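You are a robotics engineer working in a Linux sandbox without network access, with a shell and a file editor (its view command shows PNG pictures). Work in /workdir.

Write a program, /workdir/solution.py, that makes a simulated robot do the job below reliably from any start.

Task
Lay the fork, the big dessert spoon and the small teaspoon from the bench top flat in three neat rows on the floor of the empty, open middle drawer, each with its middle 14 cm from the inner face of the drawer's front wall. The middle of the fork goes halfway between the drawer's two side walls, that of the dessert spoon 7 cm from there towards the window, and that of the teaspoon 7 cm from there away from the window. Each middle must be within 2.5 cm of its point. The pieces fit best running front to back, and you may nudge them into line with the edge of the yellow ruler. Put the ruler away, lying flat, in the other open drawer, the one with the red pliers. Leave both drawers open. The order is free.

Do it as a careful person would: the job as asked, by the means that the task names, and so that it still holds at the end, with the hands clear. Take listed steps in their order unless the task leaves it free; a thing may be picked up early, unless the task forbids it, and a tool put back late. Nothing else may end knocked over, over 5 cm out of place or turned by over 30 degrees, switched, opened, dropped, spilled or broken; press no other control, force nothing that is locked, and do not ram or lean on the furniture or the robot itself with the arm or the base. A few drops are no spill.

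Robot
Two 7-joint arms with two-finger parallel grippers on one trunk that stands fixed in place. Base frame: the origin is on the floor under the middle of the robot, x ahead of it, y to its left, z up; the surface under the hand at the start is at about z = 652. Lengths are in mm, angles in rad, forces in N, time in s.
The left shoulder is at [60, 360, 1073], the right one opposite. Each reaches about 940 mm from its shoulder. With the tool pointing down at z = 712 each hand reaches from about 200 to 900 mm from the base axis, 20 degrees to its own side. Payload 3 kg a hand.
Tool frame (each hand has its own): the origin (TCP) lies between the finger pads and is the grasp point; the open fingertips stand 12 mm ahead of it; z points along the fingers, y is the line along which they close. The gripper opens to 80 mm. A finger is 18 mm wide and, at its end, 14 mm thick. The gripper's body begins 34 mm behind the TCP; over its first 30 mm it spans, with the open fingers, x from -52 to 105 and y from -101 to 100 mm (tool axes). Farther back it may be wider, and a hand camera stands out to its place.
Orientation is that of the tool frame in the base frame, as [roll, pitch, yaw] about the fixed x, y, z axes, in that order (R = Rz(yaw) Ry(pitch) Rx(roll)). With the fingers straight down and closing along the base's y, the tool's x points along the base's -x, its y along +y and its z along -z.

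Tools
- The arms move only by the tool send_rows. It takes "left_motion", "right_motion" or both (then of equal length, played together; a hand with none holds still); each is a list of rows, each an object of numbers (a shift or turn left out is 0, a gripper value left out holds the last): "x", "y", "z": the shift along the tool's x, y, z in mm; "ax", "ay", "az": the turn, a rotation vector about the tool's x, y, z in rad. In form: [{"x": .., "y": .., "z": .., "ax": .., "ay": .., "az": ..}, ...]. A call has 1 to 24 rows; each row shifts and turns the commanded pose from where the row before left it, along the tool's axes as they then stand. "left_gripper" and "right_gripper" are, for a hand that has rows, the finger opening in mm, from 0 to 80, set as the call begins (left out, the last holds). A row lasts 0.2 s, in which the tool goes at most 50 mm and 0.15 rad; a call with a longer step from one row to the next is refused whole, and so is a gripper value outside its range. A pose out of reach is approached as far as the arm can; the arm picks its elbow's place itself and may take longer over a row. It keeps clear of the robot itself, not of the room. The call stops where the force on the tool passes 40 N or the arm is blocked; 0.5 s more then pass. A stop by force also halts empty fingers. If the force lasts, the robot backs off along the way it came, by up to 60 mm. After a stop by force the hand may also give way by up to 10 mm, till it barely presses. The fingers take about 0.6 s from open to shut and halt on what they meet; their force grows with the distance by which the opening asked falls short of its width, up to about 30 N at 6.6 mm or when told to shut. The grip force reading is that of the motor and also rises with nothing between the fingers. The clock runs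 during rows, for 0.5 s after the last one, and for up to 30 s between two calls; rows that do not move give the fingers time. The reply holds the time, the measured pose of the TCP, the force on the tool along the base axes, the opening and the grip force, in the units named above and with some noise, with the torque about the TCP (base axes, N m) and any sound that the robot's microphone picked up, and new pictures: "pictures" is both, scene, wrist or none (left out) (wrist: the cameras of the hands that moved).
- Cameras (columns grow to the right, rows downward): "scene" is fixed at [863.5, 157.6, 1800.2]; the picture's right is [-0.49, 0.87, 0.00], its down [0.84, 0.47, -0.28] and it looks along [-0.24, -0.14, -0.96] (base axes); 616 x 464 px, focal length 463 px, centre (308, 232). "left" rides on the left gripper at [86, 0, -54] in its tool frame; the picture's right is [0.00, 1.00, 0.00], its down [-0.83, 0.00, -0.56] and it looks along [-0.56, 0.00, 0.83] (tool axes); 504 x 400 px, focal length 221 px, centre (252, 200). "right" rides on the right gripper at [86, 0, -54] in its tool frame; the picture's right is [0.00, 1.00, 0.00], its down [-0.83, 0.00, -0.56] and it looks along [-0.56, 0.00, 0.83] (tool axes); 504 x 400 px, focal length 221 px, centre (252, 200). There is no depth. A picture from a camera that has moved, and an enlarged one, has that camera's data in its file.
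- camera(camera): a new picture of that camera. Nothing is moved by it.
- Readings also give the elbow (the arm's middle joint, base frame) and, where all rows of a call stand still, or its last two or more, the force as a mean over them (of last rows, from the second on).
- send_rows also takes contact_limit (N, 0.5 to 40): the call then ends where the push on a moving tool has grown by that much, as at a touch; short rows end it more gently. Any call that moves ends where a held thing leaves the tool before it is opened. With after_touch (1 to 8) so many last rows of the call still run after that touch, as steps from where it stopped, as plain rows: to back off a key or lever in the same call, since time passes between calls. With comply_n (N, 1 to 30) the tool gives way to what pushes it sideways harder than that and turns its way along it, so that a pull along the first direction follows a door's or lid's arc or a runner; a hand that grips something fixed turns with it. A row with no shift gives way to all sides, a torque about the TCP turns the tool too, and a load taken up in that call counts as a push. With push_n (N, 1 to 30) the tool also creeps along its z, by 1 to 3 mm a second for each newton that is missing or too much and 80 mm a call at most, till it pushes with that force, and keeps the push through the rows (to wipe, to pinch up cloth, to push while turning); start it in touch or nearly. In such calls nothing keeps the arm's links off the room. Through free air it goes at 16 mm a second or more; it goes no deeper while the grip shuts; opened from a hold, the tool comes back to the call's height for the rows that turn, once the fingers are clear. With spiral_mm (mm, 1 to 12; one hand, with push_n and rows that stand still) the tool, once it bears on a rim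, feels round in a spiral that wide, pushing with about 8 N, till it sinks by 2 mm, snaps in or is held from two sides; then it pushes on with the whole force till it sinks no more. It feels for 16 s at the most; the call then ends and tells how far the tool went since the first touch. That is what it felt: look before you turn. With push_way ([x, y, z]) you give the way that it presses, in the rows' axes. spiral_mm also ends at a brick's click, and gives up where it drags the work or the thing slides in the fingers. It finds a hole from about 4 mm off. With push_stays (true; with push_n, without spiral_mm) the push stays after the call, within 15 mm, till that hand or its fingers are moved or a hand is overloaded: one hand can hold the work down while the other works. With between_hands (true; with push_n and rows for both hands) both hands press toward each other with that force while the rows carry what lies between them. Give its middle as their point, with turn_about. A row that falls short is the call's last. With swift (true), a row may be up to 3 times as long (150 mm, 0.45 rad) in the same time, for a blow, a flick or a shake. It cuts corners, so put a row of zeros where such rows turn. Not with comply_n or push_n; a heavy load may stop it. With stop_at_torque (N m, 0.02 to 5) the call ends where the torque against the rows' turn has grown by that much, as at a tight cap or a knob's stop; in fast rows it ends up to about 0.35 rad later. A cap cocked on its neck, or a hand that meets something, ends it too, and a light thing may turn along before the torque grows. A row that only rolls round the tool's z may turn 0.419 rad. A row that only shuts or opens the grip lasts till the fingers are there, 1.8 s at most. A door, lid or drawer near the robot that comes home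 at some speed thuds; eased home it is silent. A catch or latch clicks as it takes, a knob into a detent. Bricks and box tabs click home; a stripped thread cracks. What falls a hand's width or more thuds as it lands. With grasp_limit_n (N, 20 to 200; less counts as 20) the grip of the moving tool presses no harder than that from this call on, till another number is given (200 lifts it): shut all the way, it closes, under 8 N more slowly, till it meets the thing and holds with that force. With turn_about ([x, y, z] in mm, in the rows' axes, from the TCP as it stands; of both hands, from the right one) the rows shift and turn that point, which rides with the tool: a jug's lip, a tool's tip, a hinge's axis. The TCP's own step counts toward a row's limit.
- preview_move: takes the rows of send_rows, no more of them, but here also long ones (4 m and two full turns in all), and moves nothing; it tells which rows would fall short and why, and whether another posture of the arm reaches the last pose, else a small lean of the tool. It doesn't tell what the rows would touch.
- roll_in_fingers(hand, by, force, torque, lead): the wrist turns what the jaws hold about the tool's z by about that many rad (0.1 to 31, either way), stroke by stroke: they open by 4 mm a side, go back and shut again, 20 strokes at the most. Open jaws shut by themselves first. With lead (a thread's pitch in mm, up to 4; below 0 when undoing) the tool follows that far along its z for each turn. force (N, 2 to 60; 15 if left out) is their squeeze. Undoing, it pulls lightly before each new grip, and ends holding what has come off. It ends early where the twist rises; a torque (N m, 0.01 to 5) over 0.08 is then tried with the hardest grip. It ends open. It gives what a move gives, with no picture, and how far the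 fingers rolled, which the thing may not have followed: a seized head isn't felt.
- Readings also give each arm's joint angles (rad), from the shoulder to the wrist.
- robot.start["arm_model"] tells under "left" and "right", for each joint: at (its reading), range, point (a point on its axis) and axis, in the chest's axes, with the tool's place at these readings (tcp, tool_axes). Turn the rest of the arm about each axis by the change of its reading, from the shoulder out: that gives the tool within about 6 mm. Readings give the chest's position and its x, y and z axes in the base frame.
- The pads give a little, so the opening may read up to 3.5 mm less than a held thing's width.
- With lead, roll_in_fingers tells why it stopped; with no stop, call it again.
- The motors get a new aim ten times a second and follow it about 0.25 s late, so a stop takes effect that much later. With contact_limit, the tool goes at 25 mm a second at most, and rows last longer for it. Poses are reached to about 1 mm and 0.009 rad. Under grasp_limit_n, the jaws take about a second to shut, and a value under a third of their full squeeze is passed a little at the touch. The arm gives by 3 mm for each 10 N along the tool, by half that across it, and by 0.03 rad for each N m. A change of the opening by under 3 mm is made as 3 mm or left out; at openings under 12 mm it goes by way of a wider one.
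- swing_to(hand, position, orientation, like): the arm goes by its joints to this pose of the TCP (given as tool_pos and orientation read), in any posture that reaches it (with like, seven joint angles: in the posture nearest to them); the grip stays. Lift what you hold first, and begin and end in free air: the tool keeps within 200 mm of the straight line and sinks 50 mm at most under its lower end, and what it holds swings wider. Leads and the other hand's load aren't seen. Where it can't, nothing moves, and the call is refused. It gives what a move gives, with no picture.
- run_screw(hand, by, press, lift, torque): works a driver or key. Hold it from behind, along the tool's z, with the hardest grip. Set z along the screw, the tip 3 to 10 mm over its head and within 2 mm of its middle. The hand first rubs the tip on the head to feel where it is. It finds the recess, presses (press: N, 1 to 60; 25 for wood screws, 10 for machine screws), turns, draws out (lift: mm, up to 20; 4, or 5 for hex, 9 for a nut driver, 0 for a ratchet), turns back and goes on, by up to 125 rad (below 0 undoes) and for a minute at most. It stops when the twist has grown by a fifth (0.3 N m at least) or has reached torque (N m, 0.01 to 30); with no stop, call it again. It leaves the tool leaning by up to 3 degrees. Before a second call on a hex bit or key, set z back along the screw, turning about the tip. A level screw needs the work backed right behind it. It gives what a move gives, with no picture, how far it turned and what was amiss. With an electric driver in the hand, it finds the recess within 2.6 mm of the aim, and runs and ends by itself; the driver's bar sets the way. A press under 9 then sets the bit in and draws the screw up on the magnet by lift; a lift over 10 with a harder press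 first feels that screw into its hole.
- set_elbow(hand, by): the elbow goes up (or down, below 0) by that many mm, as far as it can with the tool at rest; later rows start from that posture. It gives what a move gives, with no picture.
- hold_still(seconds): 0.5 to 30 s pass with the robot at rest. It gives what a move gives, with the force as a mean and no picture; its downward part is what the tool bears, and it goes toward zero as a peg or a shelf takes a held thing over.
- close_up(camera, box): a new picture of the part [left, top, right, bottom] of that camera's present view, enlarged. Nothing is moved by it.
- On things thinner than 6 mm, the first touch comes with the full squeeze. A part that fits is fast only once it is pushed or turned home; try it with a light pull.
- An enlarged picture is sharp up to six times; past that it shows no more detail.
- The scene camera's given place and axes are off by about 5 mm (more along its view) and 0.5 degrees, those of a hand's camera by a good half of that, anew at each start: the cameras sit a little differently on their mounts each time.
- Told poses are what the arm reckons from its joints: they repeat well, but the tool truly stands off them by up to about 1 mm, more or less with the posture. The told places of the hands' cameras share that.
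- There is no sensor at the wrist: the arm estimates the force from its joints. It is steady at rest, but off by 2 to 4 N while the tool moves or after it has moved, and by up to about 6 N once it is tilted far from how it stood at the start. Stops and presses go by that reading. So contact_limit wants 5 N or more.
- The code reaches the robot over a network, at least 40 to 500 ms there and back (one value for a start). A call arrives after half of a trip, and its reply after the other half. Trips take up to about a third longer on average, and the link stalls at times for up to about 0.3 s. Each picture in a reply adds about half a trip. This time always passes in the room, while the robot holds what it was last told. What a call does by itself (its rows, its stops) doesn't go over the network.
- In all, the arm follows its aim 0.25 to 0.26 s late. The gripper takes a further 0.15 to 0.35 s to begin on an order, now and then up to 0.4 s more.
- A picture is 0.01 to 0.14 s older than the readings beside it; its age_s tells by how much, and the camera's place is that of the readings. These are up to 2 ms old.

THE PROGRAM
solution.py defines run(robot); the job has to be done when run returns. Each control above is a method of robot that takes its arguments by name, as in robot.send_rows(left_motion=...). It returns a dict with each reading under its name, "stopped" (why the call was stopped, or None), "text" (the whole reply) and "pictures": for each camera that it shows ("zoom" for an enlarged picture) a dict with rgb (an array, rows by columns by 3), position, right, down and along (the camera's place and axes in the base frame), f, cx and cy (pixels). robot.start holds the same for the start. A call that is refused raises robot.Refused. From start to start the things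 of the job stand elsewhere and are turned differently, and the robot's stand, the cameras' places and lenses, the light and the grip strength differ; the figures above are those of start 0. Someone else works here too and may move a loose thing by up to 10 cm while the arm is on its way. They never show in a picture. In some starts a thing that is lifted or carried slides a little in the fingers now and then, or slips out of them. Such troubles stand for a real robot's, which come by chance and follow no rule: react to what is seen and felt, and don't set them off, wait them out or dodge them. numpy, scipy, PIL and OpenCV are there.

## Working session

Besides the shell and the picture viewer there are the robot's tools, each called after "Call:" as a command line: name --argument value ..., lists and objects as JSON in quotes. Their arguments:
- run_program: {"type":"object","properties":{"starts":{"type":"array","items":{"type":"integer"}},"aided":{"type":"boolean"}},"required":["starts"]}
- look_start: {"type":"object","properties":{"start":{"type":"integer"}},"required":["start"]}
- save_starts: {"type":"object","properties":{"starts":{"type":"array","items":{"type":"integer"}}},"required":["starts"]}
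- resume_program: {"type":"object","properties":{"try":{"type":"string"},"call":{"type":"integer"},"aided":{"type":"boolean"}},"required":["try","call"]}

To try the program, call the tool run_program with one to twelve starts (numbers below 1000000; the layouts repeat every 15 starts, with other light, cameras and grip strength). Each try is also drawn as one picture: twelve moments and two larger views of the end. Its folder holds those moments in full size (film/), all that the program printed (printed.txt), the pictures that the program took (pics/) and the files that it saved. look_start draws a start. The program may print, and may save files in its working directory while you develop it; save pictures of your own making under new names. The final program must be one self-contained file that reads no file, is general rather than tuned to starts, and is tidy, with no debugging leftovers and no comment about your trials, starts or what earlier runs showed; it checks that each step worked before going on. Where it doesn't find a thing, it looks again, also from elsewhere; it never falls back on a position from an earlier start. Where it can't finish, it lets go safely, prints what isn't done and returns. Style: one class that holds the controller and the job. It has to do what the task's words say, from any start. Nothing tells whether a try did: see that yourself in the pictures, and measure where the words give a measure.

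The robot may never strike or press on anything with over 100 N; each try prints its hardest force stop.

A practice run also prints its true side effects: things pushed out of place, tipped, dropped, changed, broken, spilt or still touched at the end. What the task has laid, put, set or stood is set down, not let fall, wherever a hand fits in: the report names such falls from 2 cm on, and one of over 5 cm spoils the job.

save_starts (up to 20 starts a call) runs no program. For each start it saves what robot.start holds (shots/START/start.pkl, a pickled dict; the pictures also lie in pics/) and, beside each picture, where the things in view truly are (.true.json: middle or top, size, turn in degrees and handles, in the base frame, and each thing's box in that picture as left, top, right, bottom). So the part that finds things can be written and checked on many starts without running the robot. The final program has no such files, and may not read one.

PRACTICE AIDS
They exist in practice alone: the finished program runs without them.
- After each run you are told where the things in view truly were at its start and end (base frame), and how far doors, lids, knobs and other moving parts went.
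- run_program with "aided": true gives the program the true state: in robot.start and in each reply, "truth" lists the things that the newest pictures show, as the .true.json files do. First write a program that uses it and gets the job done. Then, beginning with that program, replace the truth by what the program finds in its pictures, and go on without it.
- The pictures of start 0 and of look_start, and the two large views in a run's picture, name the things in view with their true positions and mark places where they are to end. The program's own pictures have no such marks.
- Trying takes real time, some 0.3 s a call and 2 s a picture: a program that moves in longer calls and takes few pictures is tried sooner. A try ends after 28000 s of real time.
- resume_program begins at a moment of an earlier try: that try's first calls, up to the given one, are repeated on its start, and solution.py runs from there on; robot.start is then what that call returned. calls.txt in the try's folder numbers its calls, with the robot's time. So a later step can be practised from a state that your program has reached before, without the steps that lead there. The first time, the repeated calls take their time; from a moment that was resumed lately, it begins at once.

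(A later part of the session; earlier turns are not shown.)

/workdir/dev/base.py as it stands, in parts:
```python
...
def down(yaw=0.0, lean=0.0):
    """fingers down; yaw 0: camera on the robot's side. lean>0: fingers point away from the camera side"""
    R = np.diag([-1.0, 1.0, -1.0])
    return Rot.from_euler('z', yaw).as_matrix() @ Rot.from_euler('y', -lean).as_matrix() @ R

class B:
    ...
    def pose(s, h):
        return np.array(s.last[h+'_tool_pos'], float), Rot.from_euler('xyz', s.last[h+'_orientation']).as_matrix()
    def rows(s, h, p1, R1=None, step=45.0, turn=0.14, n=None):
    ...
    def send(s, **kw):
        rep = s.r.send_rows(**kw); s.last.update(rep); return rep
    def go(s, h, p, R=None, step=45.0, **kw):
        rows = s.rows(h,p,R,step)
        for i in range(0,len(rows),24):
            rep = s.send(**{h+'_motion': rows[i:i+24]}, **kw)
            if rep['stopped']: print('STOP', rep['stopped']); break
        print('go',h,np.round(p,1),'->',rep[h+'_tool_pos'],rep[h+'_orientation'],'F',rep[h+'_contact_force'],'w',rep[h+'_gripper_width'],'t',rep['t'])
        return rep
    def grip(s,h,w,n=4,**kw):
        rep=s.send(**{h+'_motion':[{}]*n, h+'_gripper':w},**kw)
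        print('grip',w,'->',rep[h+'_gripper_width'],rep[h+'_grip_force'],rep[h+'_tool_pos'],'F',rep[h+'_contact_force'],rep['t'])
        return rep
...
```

Call:
run_program --starts '[0]' --aided true

```text
start 0: the program ran to its end; ended at 29 s after 31 calls; force stops 0; side effects: none; picture: runs/002_start0/film.png
truly, at the start (base frame, mm): fork middle [774.0, 236.0, 811.0], turned -10.0 degrees; silverware drawer inside top [540.0, 250.0, 652.0], turned -90.0 degrees; dessert spoon middle [800.0, 347.0, 809.0], turned 15.0 degrees; teaspoon middle [792.0, 143.0, 807.0], turned -20.0 degrees; ruler middle [806.0, -168.0, 801.0], turned -104.0 degrees; tool drawer inside top [540.0, -215.0, 652.0], turned -90.0 degrees; silverware drawer middle [525.0, 250.0, 674.0], slid to 330.0 (shut 0.0, open 330.0); pliers middle [437.0, -121.0, 660.0], turned -86.0 degrees; tool drawer middle [525.0, -215.0, 674.0], slid to 330.0 (shut 0.0, open 330.0)
truly, at the end (base frame, mm): fork middle [537.0, 250.0, 663.0], turned 0.0 degrees; silverware drawer inside top [540.0, 250.0, 652.0], turned -90.0 degrees; dessert spoon middle [800.0, 347.0, 809.0], turned 15.0 degrees; teaspoon middle [792.0, 143.0, 807.0], turned -20.0 degrees; ruler middle [806.0, -168.0, 801.0], turned -104.0 degrees; tool drawer inside top [540.0, -215.0, 652.0], turned -90.0 degrees; silverware drawer middle [525.0, 250.0, 674.0], slid to 329.9 (shut 0.0, open 330.0); tool drawer middle [525.0, -215.0, 674.0], slid to 330.0 (shut 0.0, open 330.0); pliers middle [437.0, -121.0, 660.0], turned -86.0 degrees
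truly, parts that move: silverware drawer slides from 0 (shut) to 330 (open) mm: 330 at the start, 329.9 to 330 on the way, 329.9 at the end; tool drawer slides from 0 (shut) to 330 (open) mm: 330 at the start, 330 to 330 on the way, 330 at the end; silver blank length turns from 0 (shut) to 75 (open) degrees: 0 at the start, 0 to 0 on the way, 0 at the end; silver blank length turns from 0 (shut) to 75 (open) degrees: 0 at the start, 0 to 0 on the way, 0 at the end; silver blank length turns from 0 (shut) to 75 (open) degrees: 0 at the start, 0 to 0 on the way, 0 at the end; silver blank length turns from 0 (shut) to 75 (open) degrees: 0 at the start, 0 to 0 on the way, 0 at the end; silver blank length turns from 0 (shut) to 75 (open) degrees: 0 at the start, 0 to 0 on the way, 0 at the end
ontact_force: [-1.3, -1.4, 0.0]
right_ft_torque: [0.26, -0.19, 0.13]
right_gripper_width: 80.0
right_grip_force: 0.1
right_joint angles: [0.291, -0.468, -0.208, 2.592, -0.11, 1.012, 0.166]
right_elbow: [-3.1, -397.1, 1391.0]
left joints allow a turn about the tool's z of: [4.189, -2.443]
chest position: [-0.2, -0.1, 1073.0]
chest axes: [[1.0, 0.0, 0.0], [0.0, 1.0, 0.0], [0.0, 0.0, 1.0]]
stopped in row 10 (left hand): the force on the tool changed by as much as was asked; the commanded pose now lies on the row's line, as far along as the tool got
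grip 0 -> 8.4 30.0 [747.0, 241.3, 812.2] F [2.3, 0.1, -0.1] 13.3
go left [747 241 860] -> [747.1, 241.2, 859.4] [3.142, 0.0, 2.967] F [2.4, -1.0, -2.3] w 8.4 t 14.7
go left [600 250 860] -> [600.5, 249.3, 860.2] [3.135, 0.0, -3.135] F [1.3, -2.4, 0.3] w 8.4 t 16.7
go left [510 250 860] -> [509.9, 250.0, 859.9] [-3.14, 0.005, 3.14] F [1.4, 0.2, -2.0] w 8.4 t 17.9
go left [510 250 700] -> [509.1, 249.2, 699.9] [-3.14, 0.002, 3.138] F [0.5, -1.5, -0.3] w 8.4 t 20.0
STOP stopped in row 9 (left hand): the force on the tool changed by as much as was asked; the commanded pose now lies on the row's line, as far along as the tool got
go left [510 250 655] -> [509.9, 250.2, 664.3] [-3.141, 0.0, 3.14] F [1.1, -1.0, 0.2] w 8.4 t 22.9
t: 22.9
left_tool_pos: [509.9, 250.2, 664.3]
left_orientation: [-3.141, 0.0, 3.14]
left_contact_force: [1.1, -1.0, 0.2]
left_ft_torque: [0.22, 0.01, -0.25]
left_gripper_width: 8.4
left_grip_force: 30.4
left_joint angles: [0.206, 0.74, 0.01, 2.351, -0.12, 0.051, 0.332]
left_elbow: [327.9, 302.9, 1250.9]
right_tool_pos: [449.7, -330.5, 1050.5]
right_orientation: [3.141, 0.0, 3.142]
right_contact_force: [-2.4, -0.1, 0.4]
right_ft_torque: [0.08, -0.41, -0.02]
right_gripper_width: 80.0
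right_grip_force: 0.1
right_joint angles: [0.291, -0.468, -0.208, 2.592, -0.11, 1.012, 0.166]
right_elbow: [-2.8, -396.0, 1391.0]
left joints allow a turn about the tool's z of: [4.712, -2.793]
chest position: [-0.2, -0.1, 1073.0]
chest axes: [[1.0, 0.0, 0.0], [0.0, 1.0, 0.0], [0.0, 0.0, 1.0]]
stopped in row 9 (left hand): the force on the tool changed by as much as was asked; the commanded pose now lies on the row's line, as far along as the tool got
grip 35 -> 35.2 0.0 [509.9, 250.2, 664.3] F [1.2, -1.1, -0.8] 25.3
go left [510 250 760] -> [510.4, 249.8, 759.9] [3.14, -0.007, -3.136] F [-0.1, -2.8, -0.2] w 35.2 t 27.1
go left [520 250 900] -> [519.5, 250.8, 899.5] [-3.14, 0.002, 3.14] F [0.6, -1.3, -1.8] w 79.6 t 28.7
```

```bash
cd /workdir; ls runs/002_start0 runs/002_start0/pics; grep -vE '^(left|right|chest|t:)' runs/002_start0/printed.txt | cut -c1-400| head -30; cat runs/002_start0/calls.txt | cut -c1-120 | head -8
```

```text
runs/002_start0:
calls.txt
film
film.png
pics
printed.txt
solution.py

runs/002_start0/pics:
000_left.json
000_left.png
000_right.json
000_right.png
000_scene.json
000_scene.png
003_left.json
003_left.png
006_left.json
006_left.png
007_zoom.json
007_zoom.png
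009_left.json
009_left.png
011_left.json
011_left.png
014_left.json
014_left.png
016_left.json
016_left.png
018_left.json
018_left.png
019_scene.json
019_scene.png
022_left.json
022_left.png
024_left.json
024_left.png
026_scene.json
026_scene.png
028_left.json
028_left.png
031_left.json
031_left.png
033_left.json
033_left.png
035_left.json
035_left.png
/workdir/runs/002_start0 ['.link', 'solution.py', 'printed.txt', 'pics']
['fork', 'silverware drawer inside', 'dessert spoon', 'teaspoon', 'ruler', 'tool drawer inside', 'silverware drawer', 'pliers', 'tool drawer']
go right [ 450 -330 1050] -> [449.4, -330.7, 1050.5] [3.138, 0.0, 3.141] F [-3.0, 0.5, 1.3] w 80.0 t 2.0
go left [ 500  250 1050] -> [499.7, 250.0, 1050.3] [-3.138, -0.447, 3.14] F [1.5, -2.1, -1.0] w 80.0 t 3.4
dict_keys(['stopped', 'text', 't', 'left_tool_pos', 'left_orientation', 'left_contact_force', 'left_ft_torque', 'left_gripper_width', 'left_grip_force', 'left_joint angles', 'left_elbow', 'right_tool_pos', 'right_orientation', 'right_contact_force', 'right_ft_torque', 'right_gripper_width', 'right_grip_force', 'right_joint angles', 'right_elbow', "left joints allow a turn about the tool's z of", '
taken
dict_keys(['stopped', 'text', 'taken', 'truth', 'pictures'])
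go left [ 720  250 1000] -> [720.3, 250.6, 999.8] [3.141, -0.007, 3.141] F [0.5, -0.3, -1.3] w 80.0 t 5.5
2.00 times; it has an f, cx and cy of its own {'position': array([ 633.2,  249.8, 1052.9]), 'right': array([0.e+00, 1.e+00, 5.e-04]), 'down': array([ 8.293e-01, -4.000e-04,  5.588e-01]), 'along': array([ 5.588e-01,  4.000e-04, -8.293e-01]), 'f': 441.7, 'cx': 252.0, 'cy': 320.0, 'age_s': 0.028, 'rgb': (400, 504, 3)}
go left [747 241 900] -> [747.7, 240.9, 898.8] [3.142, 0.0, 2.965] F [2.3, -3.4, -1.8] w 80.0 t 7.2
go left [747 241 850] -> [746.3, 241.1, 850.3] [3.142, 0.002, 2.967] F [1.9, -1.5, 0.2] w 80.0 t 8.4
STOP stopped in row 10 (left hand): the force on the tool changed by as much as was asked; the commanded pose now lies on the row's line, as far along as the tool got
go left [747 241 805] -> [747.0, 241.2, 812.2] [3.142, 0.0, 2.967] F [2.6, 0.0, -0.2] w 40.0 t 11.3
stopped in row 10 (left hand): the force on the tool changed by as much as was asked; the commanded pose now lies on the row's line, as far along as the tool got
grip 0 -> 8.4 30.0 [747.0, 241.3, 812.2] F [2.3, 0.1, -0.1] 13.3
go left [747 241 860] -> [747.1, 241.2, 859.4] [3.142, 0.0, 2.967] F [2.4, -1.0, -2.3] w 8.4 t 14.7
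go left [600 250 860] -> [600.5, 249.3, 860.2] [3.135, 0.0, -3.135] F [1.3, -2.4, 0.3] w 8.4 t 16.7
go left [510 250 860] -> [509.9, 250.0, 859.9] [-3.14, 0.005, 3.14] F [1.4, 0.2, -2.0] w 8.4 t 17.9
go left [510 250 700] -> [509.1, 249.2, 699.9] [-3.14, 0.002, 3.138] F [0.5, -1.5, -0.3] w 8.4 t 20.0
STOP stopped in row 9 (left hand): the force on the tool changed by as much as was asked; the commanded pose now lies on the row's line, as far along as the tool got
go left [510 250 655] -> [509.9, 250.2, 664.3] [-3.141, 0.0, 3.14] F [1.1, -1.0, 0.2] w 8.4 t 22.9
stopped in row 9 (left hand): the force on the tool changed by as much as was asked; the commanded pose now lies on the row's line, as far along as the tool got
grip 35 -> 35.2 0.0 [509.9, 250.2, 664.3] F [1.2, -1.1, -0.8] 25.3
go left [510 250 760] -> [510.4, 249.8, 759.9] [3.14, -0.007, -3.136] F [-0.1, -2.8, -0.2] w 35.2 t 27.1
go left [520 250 900] -> [519.5, 250.8, 899.5] [-3.14, 0.002, 3.14] F [0.6, -1.3, -1.8] w 79.6 t 28.7
1 2.0 s send_rows
2 3.4 s send_rows
3 3.6 s camera
4 5.5 s send_rows
5 5.6 s camera
6 5.8 s close_up
7 7.2 s send_rows
8 7.4 s camera
```

View /workdir/runs/002_start0/film.png

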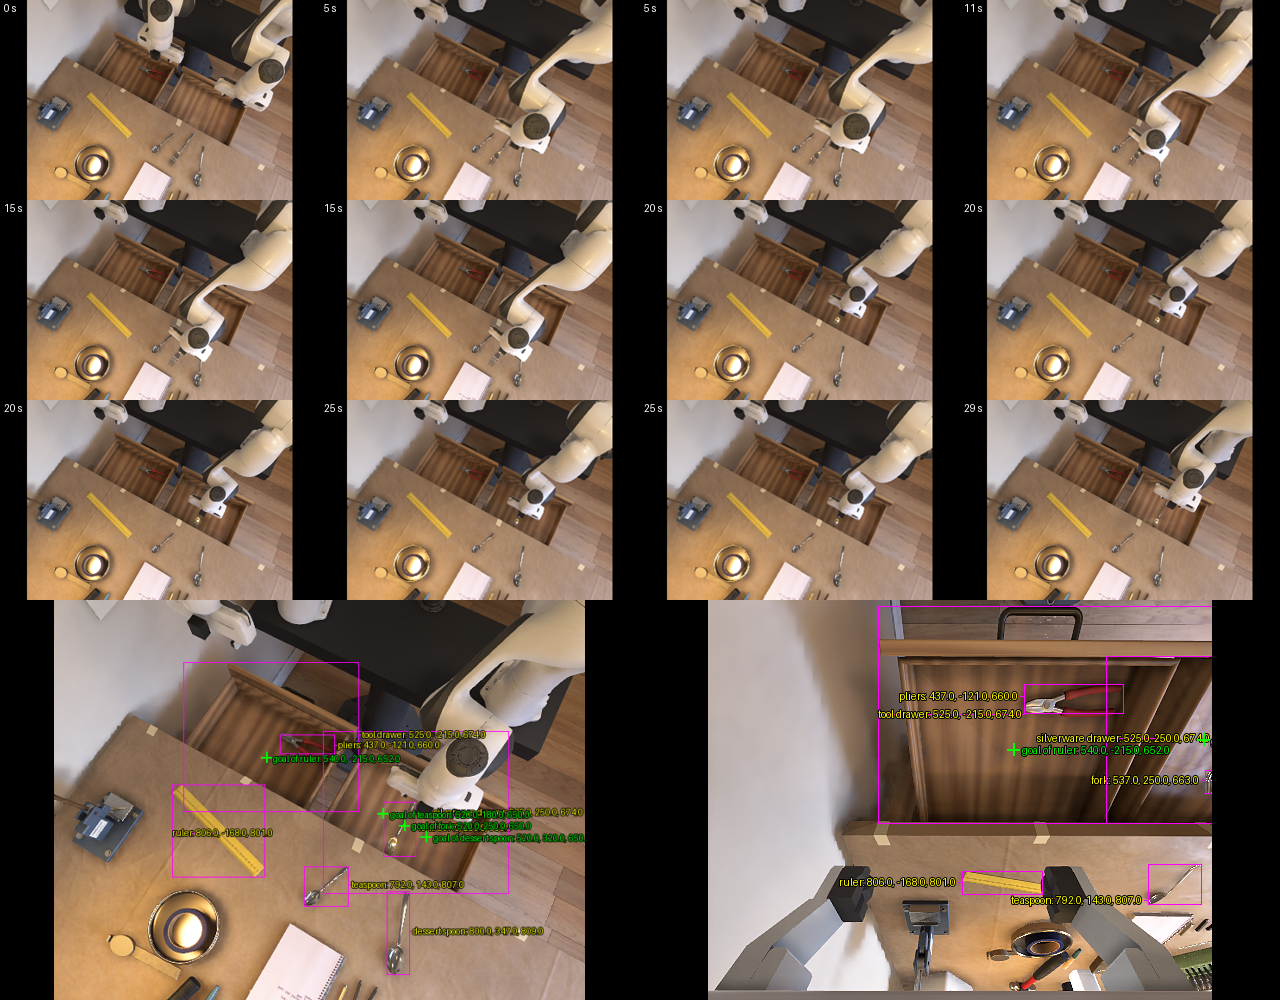

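```bash
cd /workdir; cat > dev/mont.py <<'EOF'
import sys
from PIL import Image, ImageDraw
def mont(files,out,cols=3,scale=1.0):
    ims=[Image.open(f).convert('RGB') for f in files]
    ims=[i.resize((int(i.width*scale),int(i.height*scale)),Image.LANCZOS) if scale!=1 else i for i in ims]
    w=max(i.width for i in ims);h=max(i.height for i in ims)
    M=Image.new('RGB',(w*min(cols,len(ims)),h*((len(ims)+cols-1)//cols)))
    for k,i in enumerate(ims):
        ImageDraw.Draw(i).text((3,3),'/'.join(files[k].split('/')[-3::2]),fill=(0,255,0))
        M.paste(i,(w*(k%cols),h*(k//cols)))
    M.save(out)
if __name__=='__main__':
    mont(sys.argv[4:],sys.argv[1],int(sys.argv[2]),float(sys.argv[3]))
EOF
P=runs/002_start0/pics; python3 dev/mont.py /tmp/a.png 3 1 $P/003_left.png $P/006_left.png $P/007_zoom.png $P/009_left.png $P/011_left.png $P/014_left.png; python3 dev/mont.py /tmp/b.png 3 1 $P/018_left.png $P/022_left.png $P/024_left.png $P/031_left.png $P/033_left.png $P/035_left.png
```

```text
(no output)
```

View /tmp/a.png

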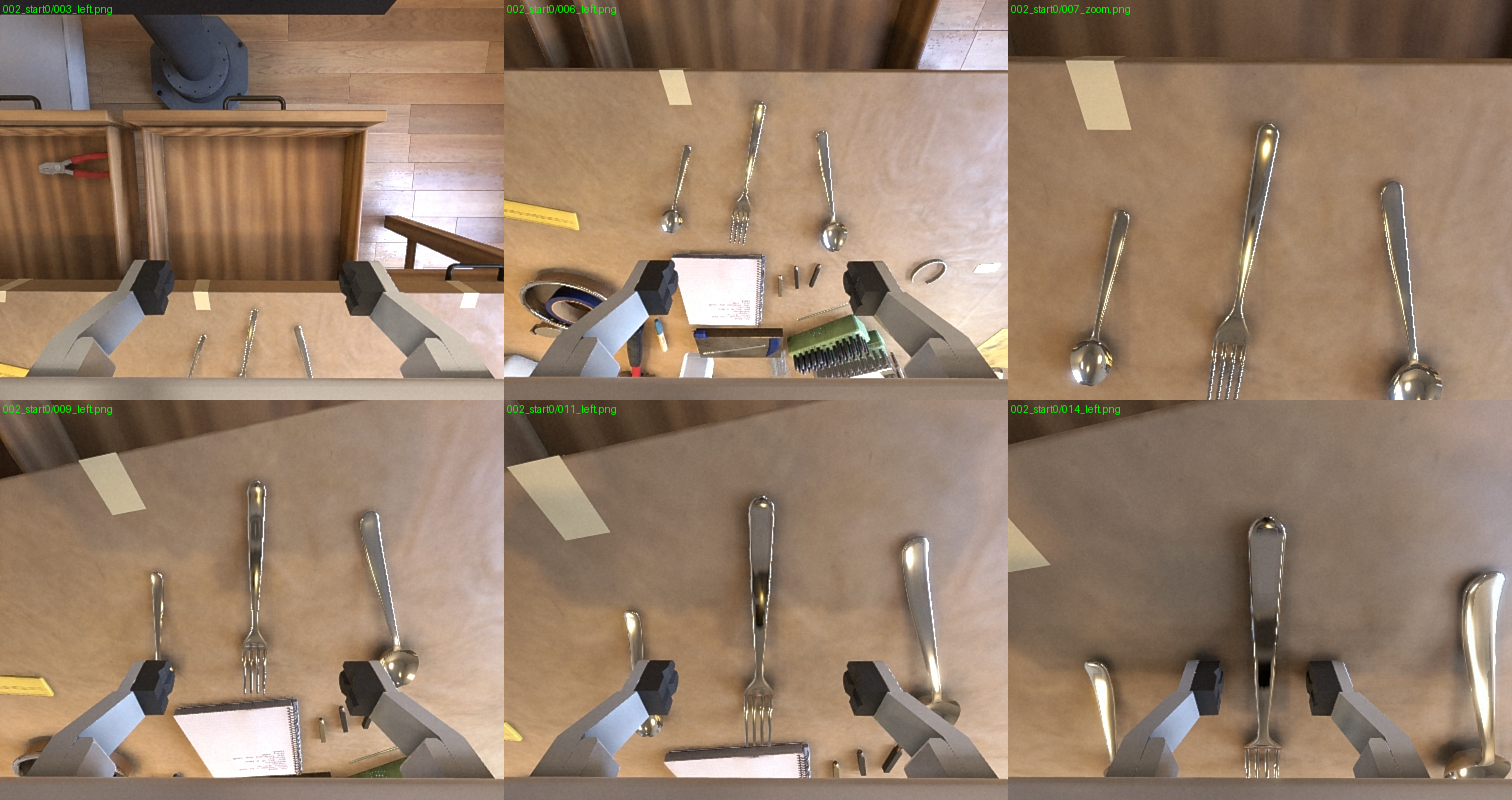

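View /tmp/b.png

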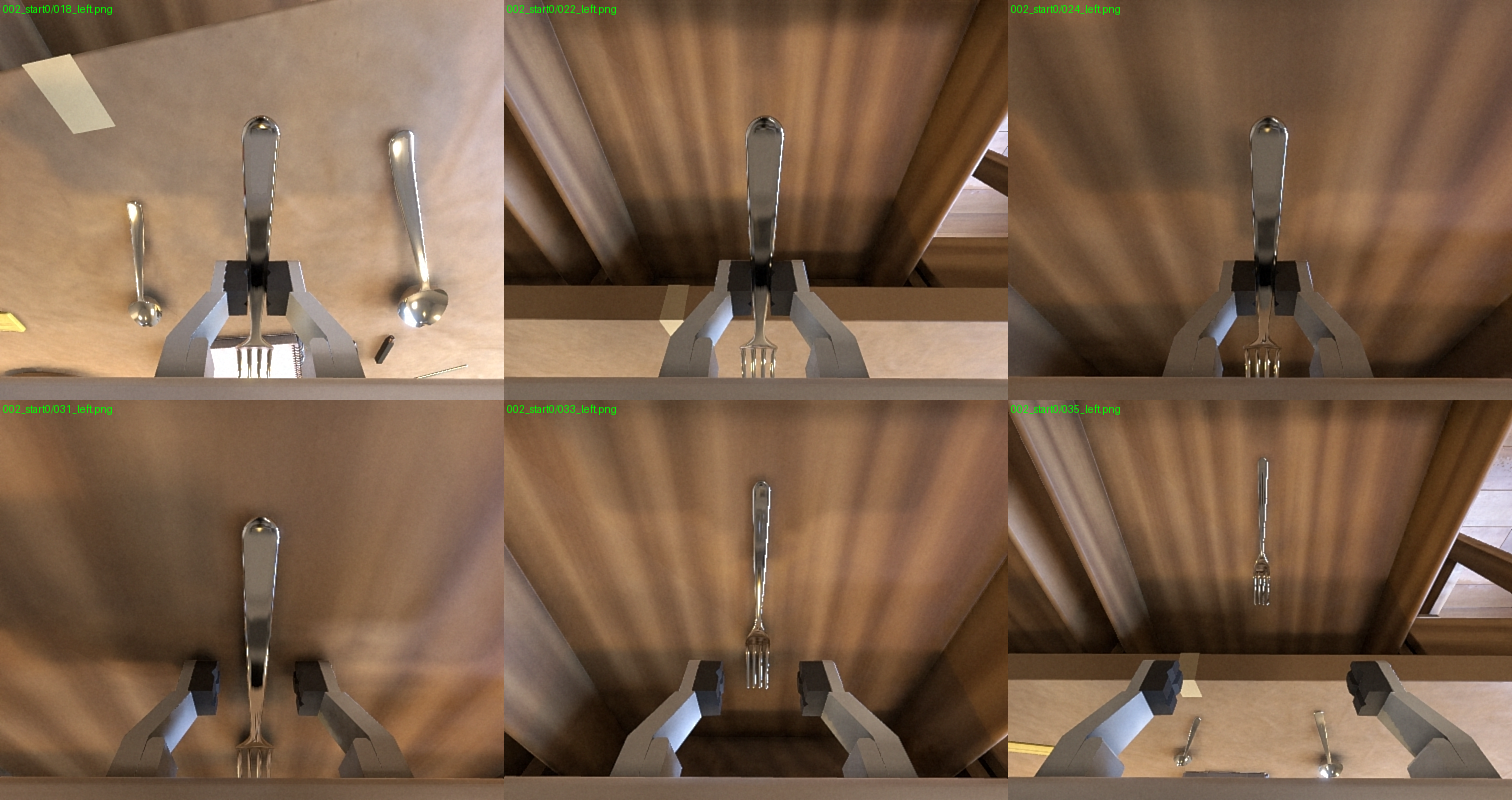

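```bash
cd /workdir; df -h . | tail -1; cat > dev/e2.py <<'EOF'
import cv2
class A(B):
    def __init__(s, robot):
        super().__init__(robot); s.data=[]; s.T={}
        s.upd(robot.start)
    def upd(s,rep):
        for t in rep.get('truth',[]): s.T[t['name']]=t
    def shot(s,cam,label):
        rep=s.r.camera(camera=cam); s.upd(rep)
        p=dict(rep['pictures'][cam]); p['png']=cv2.imencode('.png',p.pop('rgb'))[1]
        s.data.append(dict(label=label,cam=cam,pic=p,truth=dict(s.T),seen=[t['name'] for t in rep['truth']],pose={h:(*s.pose(h),s.last[h+'_gripper_width']) for h in('left','right')}))
        pickle.dump(s.data,open('data.pkl','wb'))
    def both(s,pl,Rl,pr,Rr):
        n=max(len(s.rows('left',pl,Rl)),len(s.rows('right',pr,Rr)))
        rep=s.send(left_motion=s.rows('left',pl,Rl,n=n),right_motion=s.rows('right',pr,Rr,n=n))
        if rep['stopped']: print('STOP',rep['stopped'])
    def st(s,n):
        t=s.T[n]; print('   truth',n,t['centre'],t['yaw'],t['tilt'],t['foot_top_z'])
        return np.array(t['centre'][:2]),np.radians(t['yaw'])
    def job(s,h,n,goal,gyaw,off,op):
        print('=====',n)
        for att in range(3):
            for z in (910,850):
                for k in range(3):
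                    c,yaw=s.st(n)
                    if n=='ruler': yaw=(yaw+np.pi)%np.pi-np.pi if h=='right' else yaw
                    g=c-off*np.array([np.cos(yaw),np.sin(yaw)])
                    if k: s.go(h,[*s.pose(h)[0][:2],910])
                    s.go(h,[*g,z],down(yaw),**{h+'_gripper':op}); s.shot(h,f'hover {n} {z}')
                    if np.linalg.norm(s.st(n)[0]-c)<4: break
                    print('MOVED')
            s.go(h,[*g,822]); s.go(h,[*g,806],step=4,contact_limit=6)
            s.grip(h,0,n=3); s.shot(h,f'held {n} 0')
            s.go(h,[*g,845],step=20); s.shot(h,f'held {n} 1'); s.st(n)
            if s.last[h+'_gripper_width']<2: print('LOST'); s.go(h,[*g,910]); continue
            t=np.array(goal)-off*np.array([np.cos(gyaw),np.sin(gyaw)])
            s.go(h,[min(g[0],goal[0]+230),t[1],845],down(gyaw),step=30);s.shot(h,f'held {n} 2'); s.st(n)
            s.go(h,[*t,845],step=30); s.shot(h,f'held {n} 3'); s.st(n)
            if n=='ruler': s.shot('left','observe ruler')
            s.go(h,[*t,685],step=30); s.shot(h,f'held {n} 4'); s.st(n)
            if s.last[h+'_gripper_width']<2: print('LOST'); s.go(h,[*t,910]); s.shot(h,'lost'); s.shot('scene','lost');s.st(n); return
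            s.go(h,[*t,658],step=4,contact_limit=6)
            s.grip(h,op,n=3)
            s.go(h,[*t,760],step=40); s.shot(h,f'laid {n} 760'); s.st(n)
            s.go(h,[*t,910]); s.shot(h,f'laid {n} 910')
            return
def run(robot):
    s=A(robot)
    s.both([600,210,990],down(0,-0.6),[600,-250,990],down(0,-0.6)); s.shot('left','drawer 0'); s.shot('right','drawer 0')
    a=np.array(s.T['silverware drawer inside']['top']); b=np.array(s.T['tool drawer inside']['top'])
    s.both([a[0]-10,a[1]+90,930],down(0,-0.45),[b[0]-10,b[1]+90,930],down(0,-0.45)); s.shot('left','drawer 1'); s.shot('right','drawer 1')
    s.both([a[0]+60,a[1]-90,930],down(0,-0.6),[b[0]+60,b[1]-90,930],down(0,-0.6)); s.shot('left','drawer 2'); s.shot('right','drawer 2')
    s.both([a[0]+190,a[1],1040],down(0,-0.1),[b[0]+190,b[1]+40,1040],down(0,-0.1)); s.shot('left','bench'); s.shot('right','bench')
    s.go('right',[b[0]+40,b[1]-40,1000],down())
    x=a[0]-20
    for n,dy,off in(('fork',0,14),('dessert spoon',70,10),('teaspoon',-70,8)):
        s.job('left',n,(x,a[1]+dy),0,off,45)
    s.go('left',[a[0]+60,a[1],930],down(0,-0.45)); s.shot('left','final')
    s.go('left',[a[0],a[1],950],down(0.0,0))
    s.job('right','ruler',b[:2],-np.pi/2,0,60)
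    s.go('right',[b[0]+60,b[1],930],down(0,-0.45)); s.shot('right','final')
EOF
cat dev/base.py dev/e2.py > solution.py
```

```text
/dev/vda        252G  1.4G   80G   2% /
```

Call:
run_program --starts '[1,3]' --aided true

```text
start 1: the program ran to its end; ended at 116 s after 118 calls; force stops 0; side effects: none; picture: runs/003_start1/film.png
truly, at the start (base frame, mm): fork middle [783.0, 161.0, 811.0], turned -10.0 degrees; silverware drawer inside top [540.0, 200.0, 652.0], turned -90.0 degrees; dessert spoon middle [800.0, 280.0, 809.0], turned 15.0 degrees; teaspoon middle [790.0, 60.0, 807.0], turned -20.0 degrees; ruler middle [798.0, -165.0, 801.0], turned -130.0 degrees; tool drawer inside top [540.0, -265.0, 652.0], turned -90.0 degrees; tool drawer middle [525.0, -265.0, 674.0], slid to 330.0 (shut 0.0, open 330.0); silverware drawer middle [525.0, 200.0, 674.0], slid to 330.0 (shut 0.0, open 330.0); punch lever middle [925.0, -460.0, 1048.0], turned to -0.0 degrees (shut 0.0, open 80.0); punch pin middle [900.0, -460.0, 873.0], slid to 0.0 (shut 0.0, open 16.0)
truly, at the end (base frame, mm): fork middle [521.0, 200.0, 663.0], turned 0.0 degrees; silverware drawer inside top [540.0, 200.0, 652.0], turned -90.0 degrees; dessert spoon middle [520.0, 270.0, 661.0], turned -1.0 degrees; teaspoon middle [780.0, 64.0, 807.0], turned -20.0 degrees; ruler middle [881.0, -114.0, 801.0], turned -130.0 degrees; tool drawer inside top [540.0, -265.0, 652.0], turned -90.0 degrees; tool drawer middle [525.0, -265.0, 674.0], slid to 330.0 (shut 0.0, open 330.0); silverware drawer middle [525.0, 200.0, 674.0], slid to 329.9 (shut 0.0, open 330.0); pliers middle [437.0, -172.0, 660.0], turned -86.0 degrees
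truly, parts that move: tool drawer slides from 0 (shut) to 330 (open) mm: 330 at the start, 330 to 330 on the way, 330 at the end; silverware drawer slides from 0 (shut) to 330 (open) mm: 330 at the start, 329.9 to 330 on the way, 329.9 at the end; punch lever turns from 0 (shut) to 80 (open) degrees: -0 at the start, -0 to -0 on the way, -0 at the end; punch pin slides from 0 (shut) to 16 (open) mm: 0 at the start, 0 to 0 on the way, 0 at the end; silver blank length turns from 0 (shut) to 75 (open) degrees: 0 at the start, 0 to 0 on the way, 0 at the end; silver blank length turns from 0 (shut) to 75 (open) degrees: 0 at the start, 0 to 0 on the way, 0 at the end; silver blank length turns from 0 (shut) to 75 (open) degrees: 0 at the start, 0 to 0 on the way, 0 at the end; silver blank length turns from 0 (shut) to 75 (open) degrees: 0 at the start, 0 to 0 on the way, 0 at the end
 -114.  845.] -> [813.5, -112.5, 856.3] [3.129, -0.044, 1.021] F [-1.3, 0.2, -0.7] w 0.0 t 92.9
   truth ruler [881.0, -114.0, 801.0] -130.0 0 [800.0, 803.0]
LOST
go right [ 881. -114.  910.] -> [814.8, -112.4, 857.5] [3.129, -0.044, 1.021] F [-1.2, 0.4, -1.3] w 0.0 t 93.8
   truth ruler [881.0, -114.0, 801.0] -130.0 0 [800.0, 803.0]
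go right [ 881. -114.  910.] -> [814.8, -112.4, 857.4] [3.129, -0.044, 1.021] F [-1.2, 0.4, -1.3] w 59.5 t 95.0
   truth ruler [881.0, -114.0, 801.0] -130.0 0 [800.0, 803.0]
   truth ruler [881.0, -114.0, 801.0] -130.0 0 [800.0, 803.0]
go right [ 881. -114.  850.] -> [814.8, -112.4, 857.4] [3.129, -0.044, 1.021] F [-1.2, 0.3, -1.3] w 59.5 t 95.9
   truth ruler [881.0, -114.0, 801.0] -130.0 0 [800.0, 803.0]
go right [ 881. -114.  822.] -> [815.7, -112.7, 857.3] [3.129, -0.044, 1.021] F [-0.8, 0.3, -1.8] w 59.5 t 96.8
go right [ 881. -114.  806.] -> [838.0, -113.4, 826.4] [3.1, -0.092, 1.086] F [0.5, -2.4, 0.0] w 59.5 t 101.5
grip 0 -> 0.0 30.7 [837.9, -113.4, 826.4] F [0.4, -2.6, 0.1] 103.5
go right [ 881. -114.  845.] -> [839.4, -113.7, 827.9] [3.1, -0.092, 1.086] F [-0.6, -1.6, -1.5] w 0.0 t 104.3
   truth ruler [881.0, -114.0, 801.0] -130.0 0 [800.0, 803.0]
LOST
go right [ 881. -114.  910.] -> [840.4, -113.8, 834.1] [3.1, -0.092, 1.087] F [-0.5, -0.6, -1.3] w 0.0 t 105.2
   truth ruler [881.0, -114.0, 801.0] -130.0 0 [800.0, 803.0]
go right [ 881. -114.  910.] -> [841.0, -114.9, 834.5] [3.098, -0.098, 1.088] F [-1.2, -0.5, -0.6] w 60.0 t 106.5
   truth ruler [881.0, -114.0, 801.0] -130.0 0 [800.0, 803.0]
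   truth ruler [881.0, -114.0, 801.0] -130.0 0 [800.0, 803.0]
go right [ 881. -114.  850.] -> [840.9, -114.8, 834.5] [3.098, -0.098, 1.088] F [-1.2, -0.4, -0.6] w 60.0 t 107.4
   truth ruler [881.0, -114.0, 801.0] -130.0 0 [800.0, 803.0]
go right [ 881. -114.  822.] -> [841.7, -115.2, 834.0] [3.098, -0.098, 1.088] F [-1.2, -0.6, 0.1] w 60.0 t 108.2
go right [ 881. -114.  806.] -> [843.3, -116.3, 832.2] [3.089, -0.098, 1.089] F [-0.5, -1.7, -0.8] w 60.0 t 109.2
grip 0 -> 0.0 33.8 [843.3, -116.3, 832.2] F [-0.5, -1.7, -0.7] 110.9
go right [ 881. -114.  845.] -> [844.1, -116.7, 833.5] [3.089, -0.107, 1.089] F [-1.0, -2.0, -1.0] w 0.0 t 111.9
   truth ruler [881.0, -114.0, 801.0] -130.0 0 [800.0, 803.0]
LOST
go right [ 881. -114.  910.] -> [845.6, -117.6, 837.5] [3.088, -0.105, 1.094] F [0.2, -1.9, -1.6] w 0.0 t 112.7
go right [ 600. -265.  930.] -> [599.8, -263.8, 930.1] [3.135, -0.445, -3.14] F [-1.2, 0.5, -0.9] w 0.0 t 116.3

start 3: the program ran to its end; ended at 129 s after 143 calls; force stops 0; side effects: ruler was dropped, not set down; ruler was let fall 14 cm into its place; picture: runs/003_start3/film.png
truly, at the start (base frame, mm): fork middle [776.0, 142.0, 811.0], turned -10.0 degrees; silverware drawer inside top [540.0, 150.0, 652.0], turned -90.0 degrees; dessert spoon middle [763.0, 270.0, 809.0], turned 15.0 degrees; teaspoon middle [737.0, 56.0, 807.0], turned -20.0 degrees; ruler middle [774.0, -385.0, 801.0], turned -68.0 degrees; tool drawer inside top [540.0, -315.0, 652.0], turned -90.0 degrees; tool drawer middle [525.0, -315.0, 674.0], slid to 330.0 (shut 0.0, open 330.0); silverware drawer middle [525.0, 150.0, 674.0], slid to 330.0 (shut 0.0, open 330.0); punch lever middle [925.0, -510.0, 1048.0], turned to -0.0 degrees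 (shut 0.0, open 80.0); punch pin middle [900.0, -510.0, 873.0], slid to 0.0 (shut 0.0, open 16.0); steel dish middle [1039.0, -201.0, 814.0], turned -90.0 degrees; blue masking tape roll middle [1044.0, -192.0, 816.0], turned -90.0 degrees
truly, at the end (base frame, mm): fork middle [524.0, 150.0, 663.0], turned -1.0 degrees; silverware drawer inside top [540.0, 150.0, 652.0], turned -90.0 degrees; dessert spoon middle [521.0, 220.0, 661.0], turned 0.0 degrees; teaspoon middle [495.0, 152.0, 660.0], turned 30.0 degrees; ruler middle [566.0, -316.0, 653.0], turned -90.0 degrees; tool drawer inside top [540.0, -315.0, 652.0], turned -90.0 degrees; tool drawer middle [525.0, -315.0, 674.0], slid to 330.0 (shut 0.0, open 330.0); silverware drawer middle [525.0, 150.0, 674.0], slid to 330.0 (shut 0.0, open 330.0); pliers middle [437.0, -222.0, 660.0], turned -86.0 degrees; punch lever middle [925.0, -510.0, 1048.0], turned to -0.0 degrees (shut 0.0, open 80.0); wall lamp switch middle [520.0, -655.0, 1125.0], turned to 25.0 degrees (shut -25.0, open 25.0)
truly, parts that move: tool drawer slides from 0 (shut) to 330 (open) mm: 330 at the start, 330 to 330 on the way, 330 at the end; silverware drawer slides from 0 (shut) to 330 (open) mm: 330 at the start, 330 to 330 on the way, 330 at the end; punch lever turns from 0 (shut) to 80 (open) degrees: -0 at the start, -0 to -0 on the way, -0 at the end; punch pin slides from 0 (shut) to 16 (open) mm: 0 at the start, 0 to 0 on the way, 0 at the end; wall lamp switch turns from -25 (shut) to 25 (open) degrees: 25 at the start, 25 to 25 on the way, 25 at the end; silver blank length turns from 0 (shut) to 75 (open) degrees: 0 at the start, 0 to 0 on the way, 0 at the end; silver blank length turns from 0 (shut) to 75 (open) degrees: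 0 at the start, 0 to 0 on the way, 0 at the end; silver blank length turns from 0 (shut) to 75 (open) degrees: 0 at the start, 0 to 0 on the way, 0 at the end
 t 100.1
===== ruler
   truth ruler [774.0, -385.0, 801.0] -68.0 0 [800.0, 803.0]
go right [ 774. -385.  910.] -> [774.0, -384.5, 910.5] [3.14, 0.003, 1.951] F [0.1, -0.5, 0.4] w 60.1 t 102.8
   truth ruler [774.0, -385.0, 801.0] -68.0 0 [800.0, 803.0]
   truth ruler [774.0, -385.0, 801.0] -68.0 0 [800.0, 803.0]
go right [ 774. -385.  850.] -> [774.0, -384.8, 850.9] [-3.141, -0.005, 1.964] F [-0.7, -0.2, 1.2] w 60.1 t 104.1
   truth ruler [774.0, -385.0, 801.0] -68.0 0 [800.0, 803.0]
go right [ 774. -385.  822.] -> [773.6, -386.2, 821.6] [-3.14, -0.007, 1.961] F [-0.1, -0.7, 0.2] w 60.1 t 105.2
STOP stopped in row 4 (right hand): the force on the tool changed by as much as was asked; the commanded pose now lies on the row's line, as far along as the tool got
go right [ 774. -385.  806.] -> [774.0, -384.5, 812.4] [3.141, -0.005, 1.962] F [1.0, -1.0, 0.5] w 60.1 t 106.7
grip 0 -> 32.9 28.8 [774.0, -384.5, 812.4] F [0.9, -0.8, 0.2] 108.8
go right [ 774. -385.  845.] -> [774.0, -385.1, 844.8] [3.141, -0.005, 1.962] F [-0.6, 0.2, -1.6] w 32.9 t 110.0
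   truth ruler [774.0, -385.0, 834.0] -68.0 0 [833.0, 836.0]
go right [ 770. -315.  845.] -> [770.1, -315.1, 844.2] [-3.138, 0.001, 1.574] F [-0.5, -1.0, 0.4] w 32.9 t 111.5
   truth ruler [770.0, -315.0, 834.0] -91.0 1 [831.0, 837.0]
go right [ 540. -315.  845.] -> [539.6, -313.2, 845.0] [-3.14, 0.004, 1.565] F [1.6, -0.5, -1.1] w 32.9 t 114.0
   truth ruler [540.0, -314.0, 834.0] -91.0 1 [831.0, 837.0]
STOP stopped in row 4 (right hand): the held thing left the tool; the commanded pose is now the measured one
go right [ 540. -315.  685.] -> [540.3, -314.4, 758.9] [-3.14, 0.003, 1.564] F [-0.6, -0.6, 0.7] w 12.7 t 115.6
   truth ruler [535.0, -316.0, 653.0] -90.0 0 [652.0, 655.0]
STOP stopped in row 24 (right hand): the force on the tool changed by as much as was asked; the commanded pose now lies on the row's line, as far along as the tool got
go right [ 540. -315.  658.] -> [540.4, -315.1, 667.3] [-3.138, 0.003, 1.564] F [0.1, -0.7, 1.7] w 0.0 t 121.4
grip 60 -> 60.1 0.0 [540.2, -315.0, 667.5] F [-0.1, -0.6, 1.2] 123.0
go right [ 540. -315.  760.] -> [539.5, -314.8, 759.0] [-3.138, 0.003, 1.564] F [0.3, -0.2, 0.2] w 60.1 t 124.2
   truth ruler [566.0, -316.0, 653.0] -90.0 0 [652.0, 655.0]
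go right [ 540. -315.  910.] -> [540.0, -315.3, 910.4] [-3.138, 0.003, 1.564] F [0.2, -0.4, -0.7] w 60.1 t 125.7
go right [ 600. -315.  930.] -> [599.8, -314.6, 930.4] [-3.14, -0.448, -3.138] F [-1.5, -1.1, 1.3] w 60.1 t 128.9
```

```bash
cd /workdir; sed -n '/===== teaspoon/,/===== ruler/p' runs/003_start1/printed.txt | cut -c1-170 | head -32; echo; echo; sed -n '/===== fork/,/===== ruler/p' runs/003_start3/printed.txt | grep -E "=====|truth|STOP|grip|MOVED|LOST" | cut -c1-130
```

```text
===== teaspoon
   truth teaspoon [790.0, 60.0, 807.0] -20.0 0 [800.0, 814.0]
go left [782.5  62.7 910. ] -> [782.5, 62.6, 908.9] [-3.14, -0.002, 2.792] F [0.5, -1.0, -0.8] w 45.1 t 56.6
   truth teaspoon [790.0, 60.0, 807.0] -20.0 0 [800.0, 814.0]
   truth teaspoon [790.0, 60.0, 807.0] -20.0 0 [800.0, 814.0]
go left [782.5  62.7 850. ] -> [782.7, 63.4, 851.3] [-3.14, 0.0, 2.794] F [1.0, 0.2, 0.9] w 45.1 t 57.7
   truth teaspoon [790.0, 60.0, 807.0] -20.0 0 [800.0, 814.0]
go left [782.5  62.7 822. ] -> [782.6, 62.1, 821.8] [-3.14, 0.0, 2.794] F [-0.1, -0.5, 0.1] w 45.1 t 58.5
STOP stopped in row 4 (left hand): the force on the tool changed by as much as was asked; the commanded pose now lies on the row's line, as far along as the tool got
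go left [782.5  62.7 806. ] -> [782.9, 62.8, 812.5] [3.141, -0.002, 2.794] F [-0.1, -0.9, 0.3] w 45.1 t 60.0
grip 0 -> 5.4 43.1 [782.8, 62.7, 812.5] F [-0.4, -1.2, 0.0] 61.6
go left [782.5  62.7 845. ] -> [781.9, 63.3, 845.1] [3.141, -0.002, 2.794] F [0.8, 1.4, 0.4] w 7.0 t 62.7
   truth teaspoon [780.0, 65.0, 808.0] -20.0 1 [799.0, 816.0]
STOP stopped in row 1 (left hand): the held thing left the tool; the commanded pose is now the measured one
go left [750. 130. 845.] -> [779.7, 68.4, 845.2] [3.141, 0.0, 2.82] F [0.7, -0.2, 0.0] w 0.0 t 63.4
   truth teaspoon [780.0, 64.0, 807.0] -20.0 5 [799.0, 815.0]
go left [512. 130. 845.] -> [511.9, 129.9, 844.9] [3.141, 0.0, 2.822] F [0.3, -1.3, -0.7] w 0.0 t 66.2
   truth teaspoon [780.0, 64.0, 807.0] -20.0 5 [799.0, 815.0]
go left [512. 130. 685.] -> [512.2, 129.2, 684.8] [3.141, -0.001, 2.82] F [0.1, 0.1, -0.2] w 0.0 t 68.1
   truth teaspoon [780.0, 64.0, 807.0] -20.0 5 [799.0, 815.0]
LOST
go left [512. 130. 910.] -> [511.2, 131.0, 909.8] [3.141, -0.001, 2.82] F [0.3, -0.4, 0.0] w 0.0 t 70.0
   truth teaspoon [780.0, 64.0, 807.0] -20.0 5 [799.0, 815.0]
go left [600. 200. 930.] -> [600.9, 200.2, 930.0] [-3.14, -0.45, -3.138] F [0.7, -0.4, 0.2] w 0.0 t 71.7
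go left [540. 200. 950.] -> [539.5, 199.4, 950.7] [-3.142, 0.002, 3.138] F [0.6, -0.1, 0.2] w 0.0 t 73.2
===== ruler


===== fork
   truth fork [776.0, 142.0, 811.0] -10.0 0 [800.0, 822.0]
   truth fork [776.0, 142.0, 811.0] -10.0 0 [800.0, 822.0]
   truth fork [776.0, 142.0, 811.0] -10.0 0 [800.0, 822.0]
   truth fork [779.0, 81.0, 811.0] -7.0 0 [800.0, 822.0]
MOVED
   truth fork [779.0, 81.0, 811.0] -7.0 0 [800.0, 822.0]
   truth fork [779.0, 78.0, 811.0] -5.0 0 [800.0, 822.0]
STOP stopped in row 2 (left hand): the force on the tool changed by as much as was asked; the commanded pose now lies on the row's
grip 0 -> 0.0 22.5 [765.2, 82.0, 825.5] F [-1.0, 2.1, 1.7] 18.3
   truth fork [779.0, 79.0, 811.0] -7.0 0 [800.0, 822.0]
LOST
   truth fork [779.0, 79.0, 811.0] -7.0 0 [800.0, 822.0]
   truth fork [779.0, 79.0, 811.0] -7.0 0 [800.0, 822.0]
   truth fork [779.0, 79.0, 811.0] -7.0 0 [800.0, 822.0]
   truth fork [779.0, 79.0, 811.0] -7.0 0 [800.0, 822.0]
STOP stopped in row 3 (left hand): the force on the tool changed by as much as was asked; the commanded pose now lies on the row's
grip 0 -> 0.0 20.6 [765.1, 80.1, 826.2] F [1.0, 2.7, 3.3] 26.5
   truth fork [781.0, 87.0, 811.0] -15.0 0 [800.0, 822.0]
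LOST
   truth fork [781.0, 87.0, 811.0] -15.0 0 [800.0, 822.0]
   truth fork [781.0, 87.0, 811.0] -15.0 0 [800.0, 822.0]
   truth fork [781.0, 87.0, 811.0] -15.0 0 [800.0, 822.0]
   truth fork [781.0, 87.0, 811.0] -15.0 0 [800.0, 822.0]
STOP stopped in row 5 (left hand): the force on the tool changed by as much as was asked; the commanded pose now lies on the row's
grip 0 -> 7.8 29.7 [768.0, 90.8, 812.7] F [0.0, 1.1, 2.6] 35.2
   truth fork [784.0, 86.0, 842.0] -16.0 2 [831.0, 853.0]
   truth fork [767.0, 150.0, 844.0] -1.0 2 [832.0, 856.0]
   truth fork [523.0, 150.0, 843.0] -1.0 2 [831.0, 854.0]
   truth fork [524.0, 149.0, 683.0] -1.0 2 [672.0, 695.0]
STOP stopped in row 7 (left hand): the force on the tool changed by as much as was asked; the commanded pose now lies on the row's
grip 45 -> 44.7 0.2 [506.2, 150.2, 664.6] F [-0.2, 1.8, 0.7] 45.9
   truth fork [524.0, 150.0, 663.0] -1.0 0 [652.0, 674.0]
===== dessert spoon
   truth dessert spoon [763.0, 270.0, 809.0] 15.0 0 [800.0, 818.0]
   truth dessert spoon [763.0, 270.0, 809.0] 15.0 0 [800.0, 818.0]
   truth dessert spoon [763.0, 270.0, 809.0] 15.0 0 [800.0, 818.0]
   truth dessert spoon [763.0, 270.0, 809.0] 15.0 0 [800.0, 818.0]
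STOP stopped in row 5 (left hand): the force on the tool changed by as much as was asked; the commanded pose now lies on the row's
grip 0 -> 7.3 29.0 [753.0, 267.0, 812.5] F [0.3, 2.2, 1.5] 56.4
   truth dessert spoon [763.0, 270.0, 841.0] 15.0 0 [832.0, 850.0]
   truth dessert spoon [760.0, 221.0, 842.0] 0.0 0 [833.0, 851.0]
   truth dessert spoon [521.0, 221.0, 841.0] 0.0 0 [832.0, 850.0]
   truth dessert spoon [521.0, 220.0, 683.0] -1.0 0 [674.0, 692.0]
STOP stopped in row 8 (left hand): the force on the tool changed by as much as was asked; the commanded pose now lies on the row's
grip 45 -> 45.4 0.1 [510.6, 219.7, 664.2] F [-0.7, 1.8, 1.1] 67.0
   truth dessert spoon [521.0, 220.0, 661.0] 0.0 0 [652.0, 670.0]
===== teaspoon
   truth teaspoon [495.0, 152.0, 660.0] 30.0 12 [648.0, 671.0]
   truth teaspoon [495.0, 152.0, 660.0] 30.0 12 [648.0, 671.0]
   truth teaspoon [495.0, 152.0, 660.0] 30.0 12 [648.0, 671.0]
   truth teaspoon [495.0, 152.0, 660.0] 30.0 12 [648.0, 671.0]
grip 0 -> 0.0 22.2 [488.2, 148.1, 805.9] F [0.3, 2.3, 1.1] 76.7
   truth teaspoon [495.0, 152.0, 660.0] 30.0 12 [648.0, 671.0]
LOST
   truth teaspoon [495.0, 152.0, 660.0] 30.0 12 [648.0, 671.0]
   truth teaspoon [495.0, 152.0, 660.0] 30.0 12 [648.0, 671.0]
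   truth teaspoon [495.0, 152.0, 660.0] 30.0 12 [648.0, 671.0]
   truth teaspoon [495.0, 152.0, 660.0] 30.0 12 [648.0, 671.0]
grip 0 -> 0.0 21.8 [488.3, 148.1, 806.2] F [0.1, 0.8, 1.9] 85.5
   truth teaspoon [495.0, 152.0, 660.0] 30.0 12 [648.0, 671.0]
LOST
   truth teaspoon [495.0, 152.0, 660.0] 30.0 12 [648.0, 671.0]
   truth teaspoon [495.0, 152.0, 660.0] 30.0 12 [648.0, 671.0]
   truth teaspoon [495.0, 152.0, 660.0] 30.0 12 [648.0, 671.0]
   truth teaspoon [495.0, 152.0, 660.0] 30.0 12 [648.0, 671.0]
grip 0 -> 0.0 19.9 [488.5, 148.2, 805.8] F [0.8, 1.8, 2.7] 94.5
   truth teaspoon [495.0, 152.0, 660.0] 30.0 12 [648.0, 671.0]
LOST
===== ruler
```

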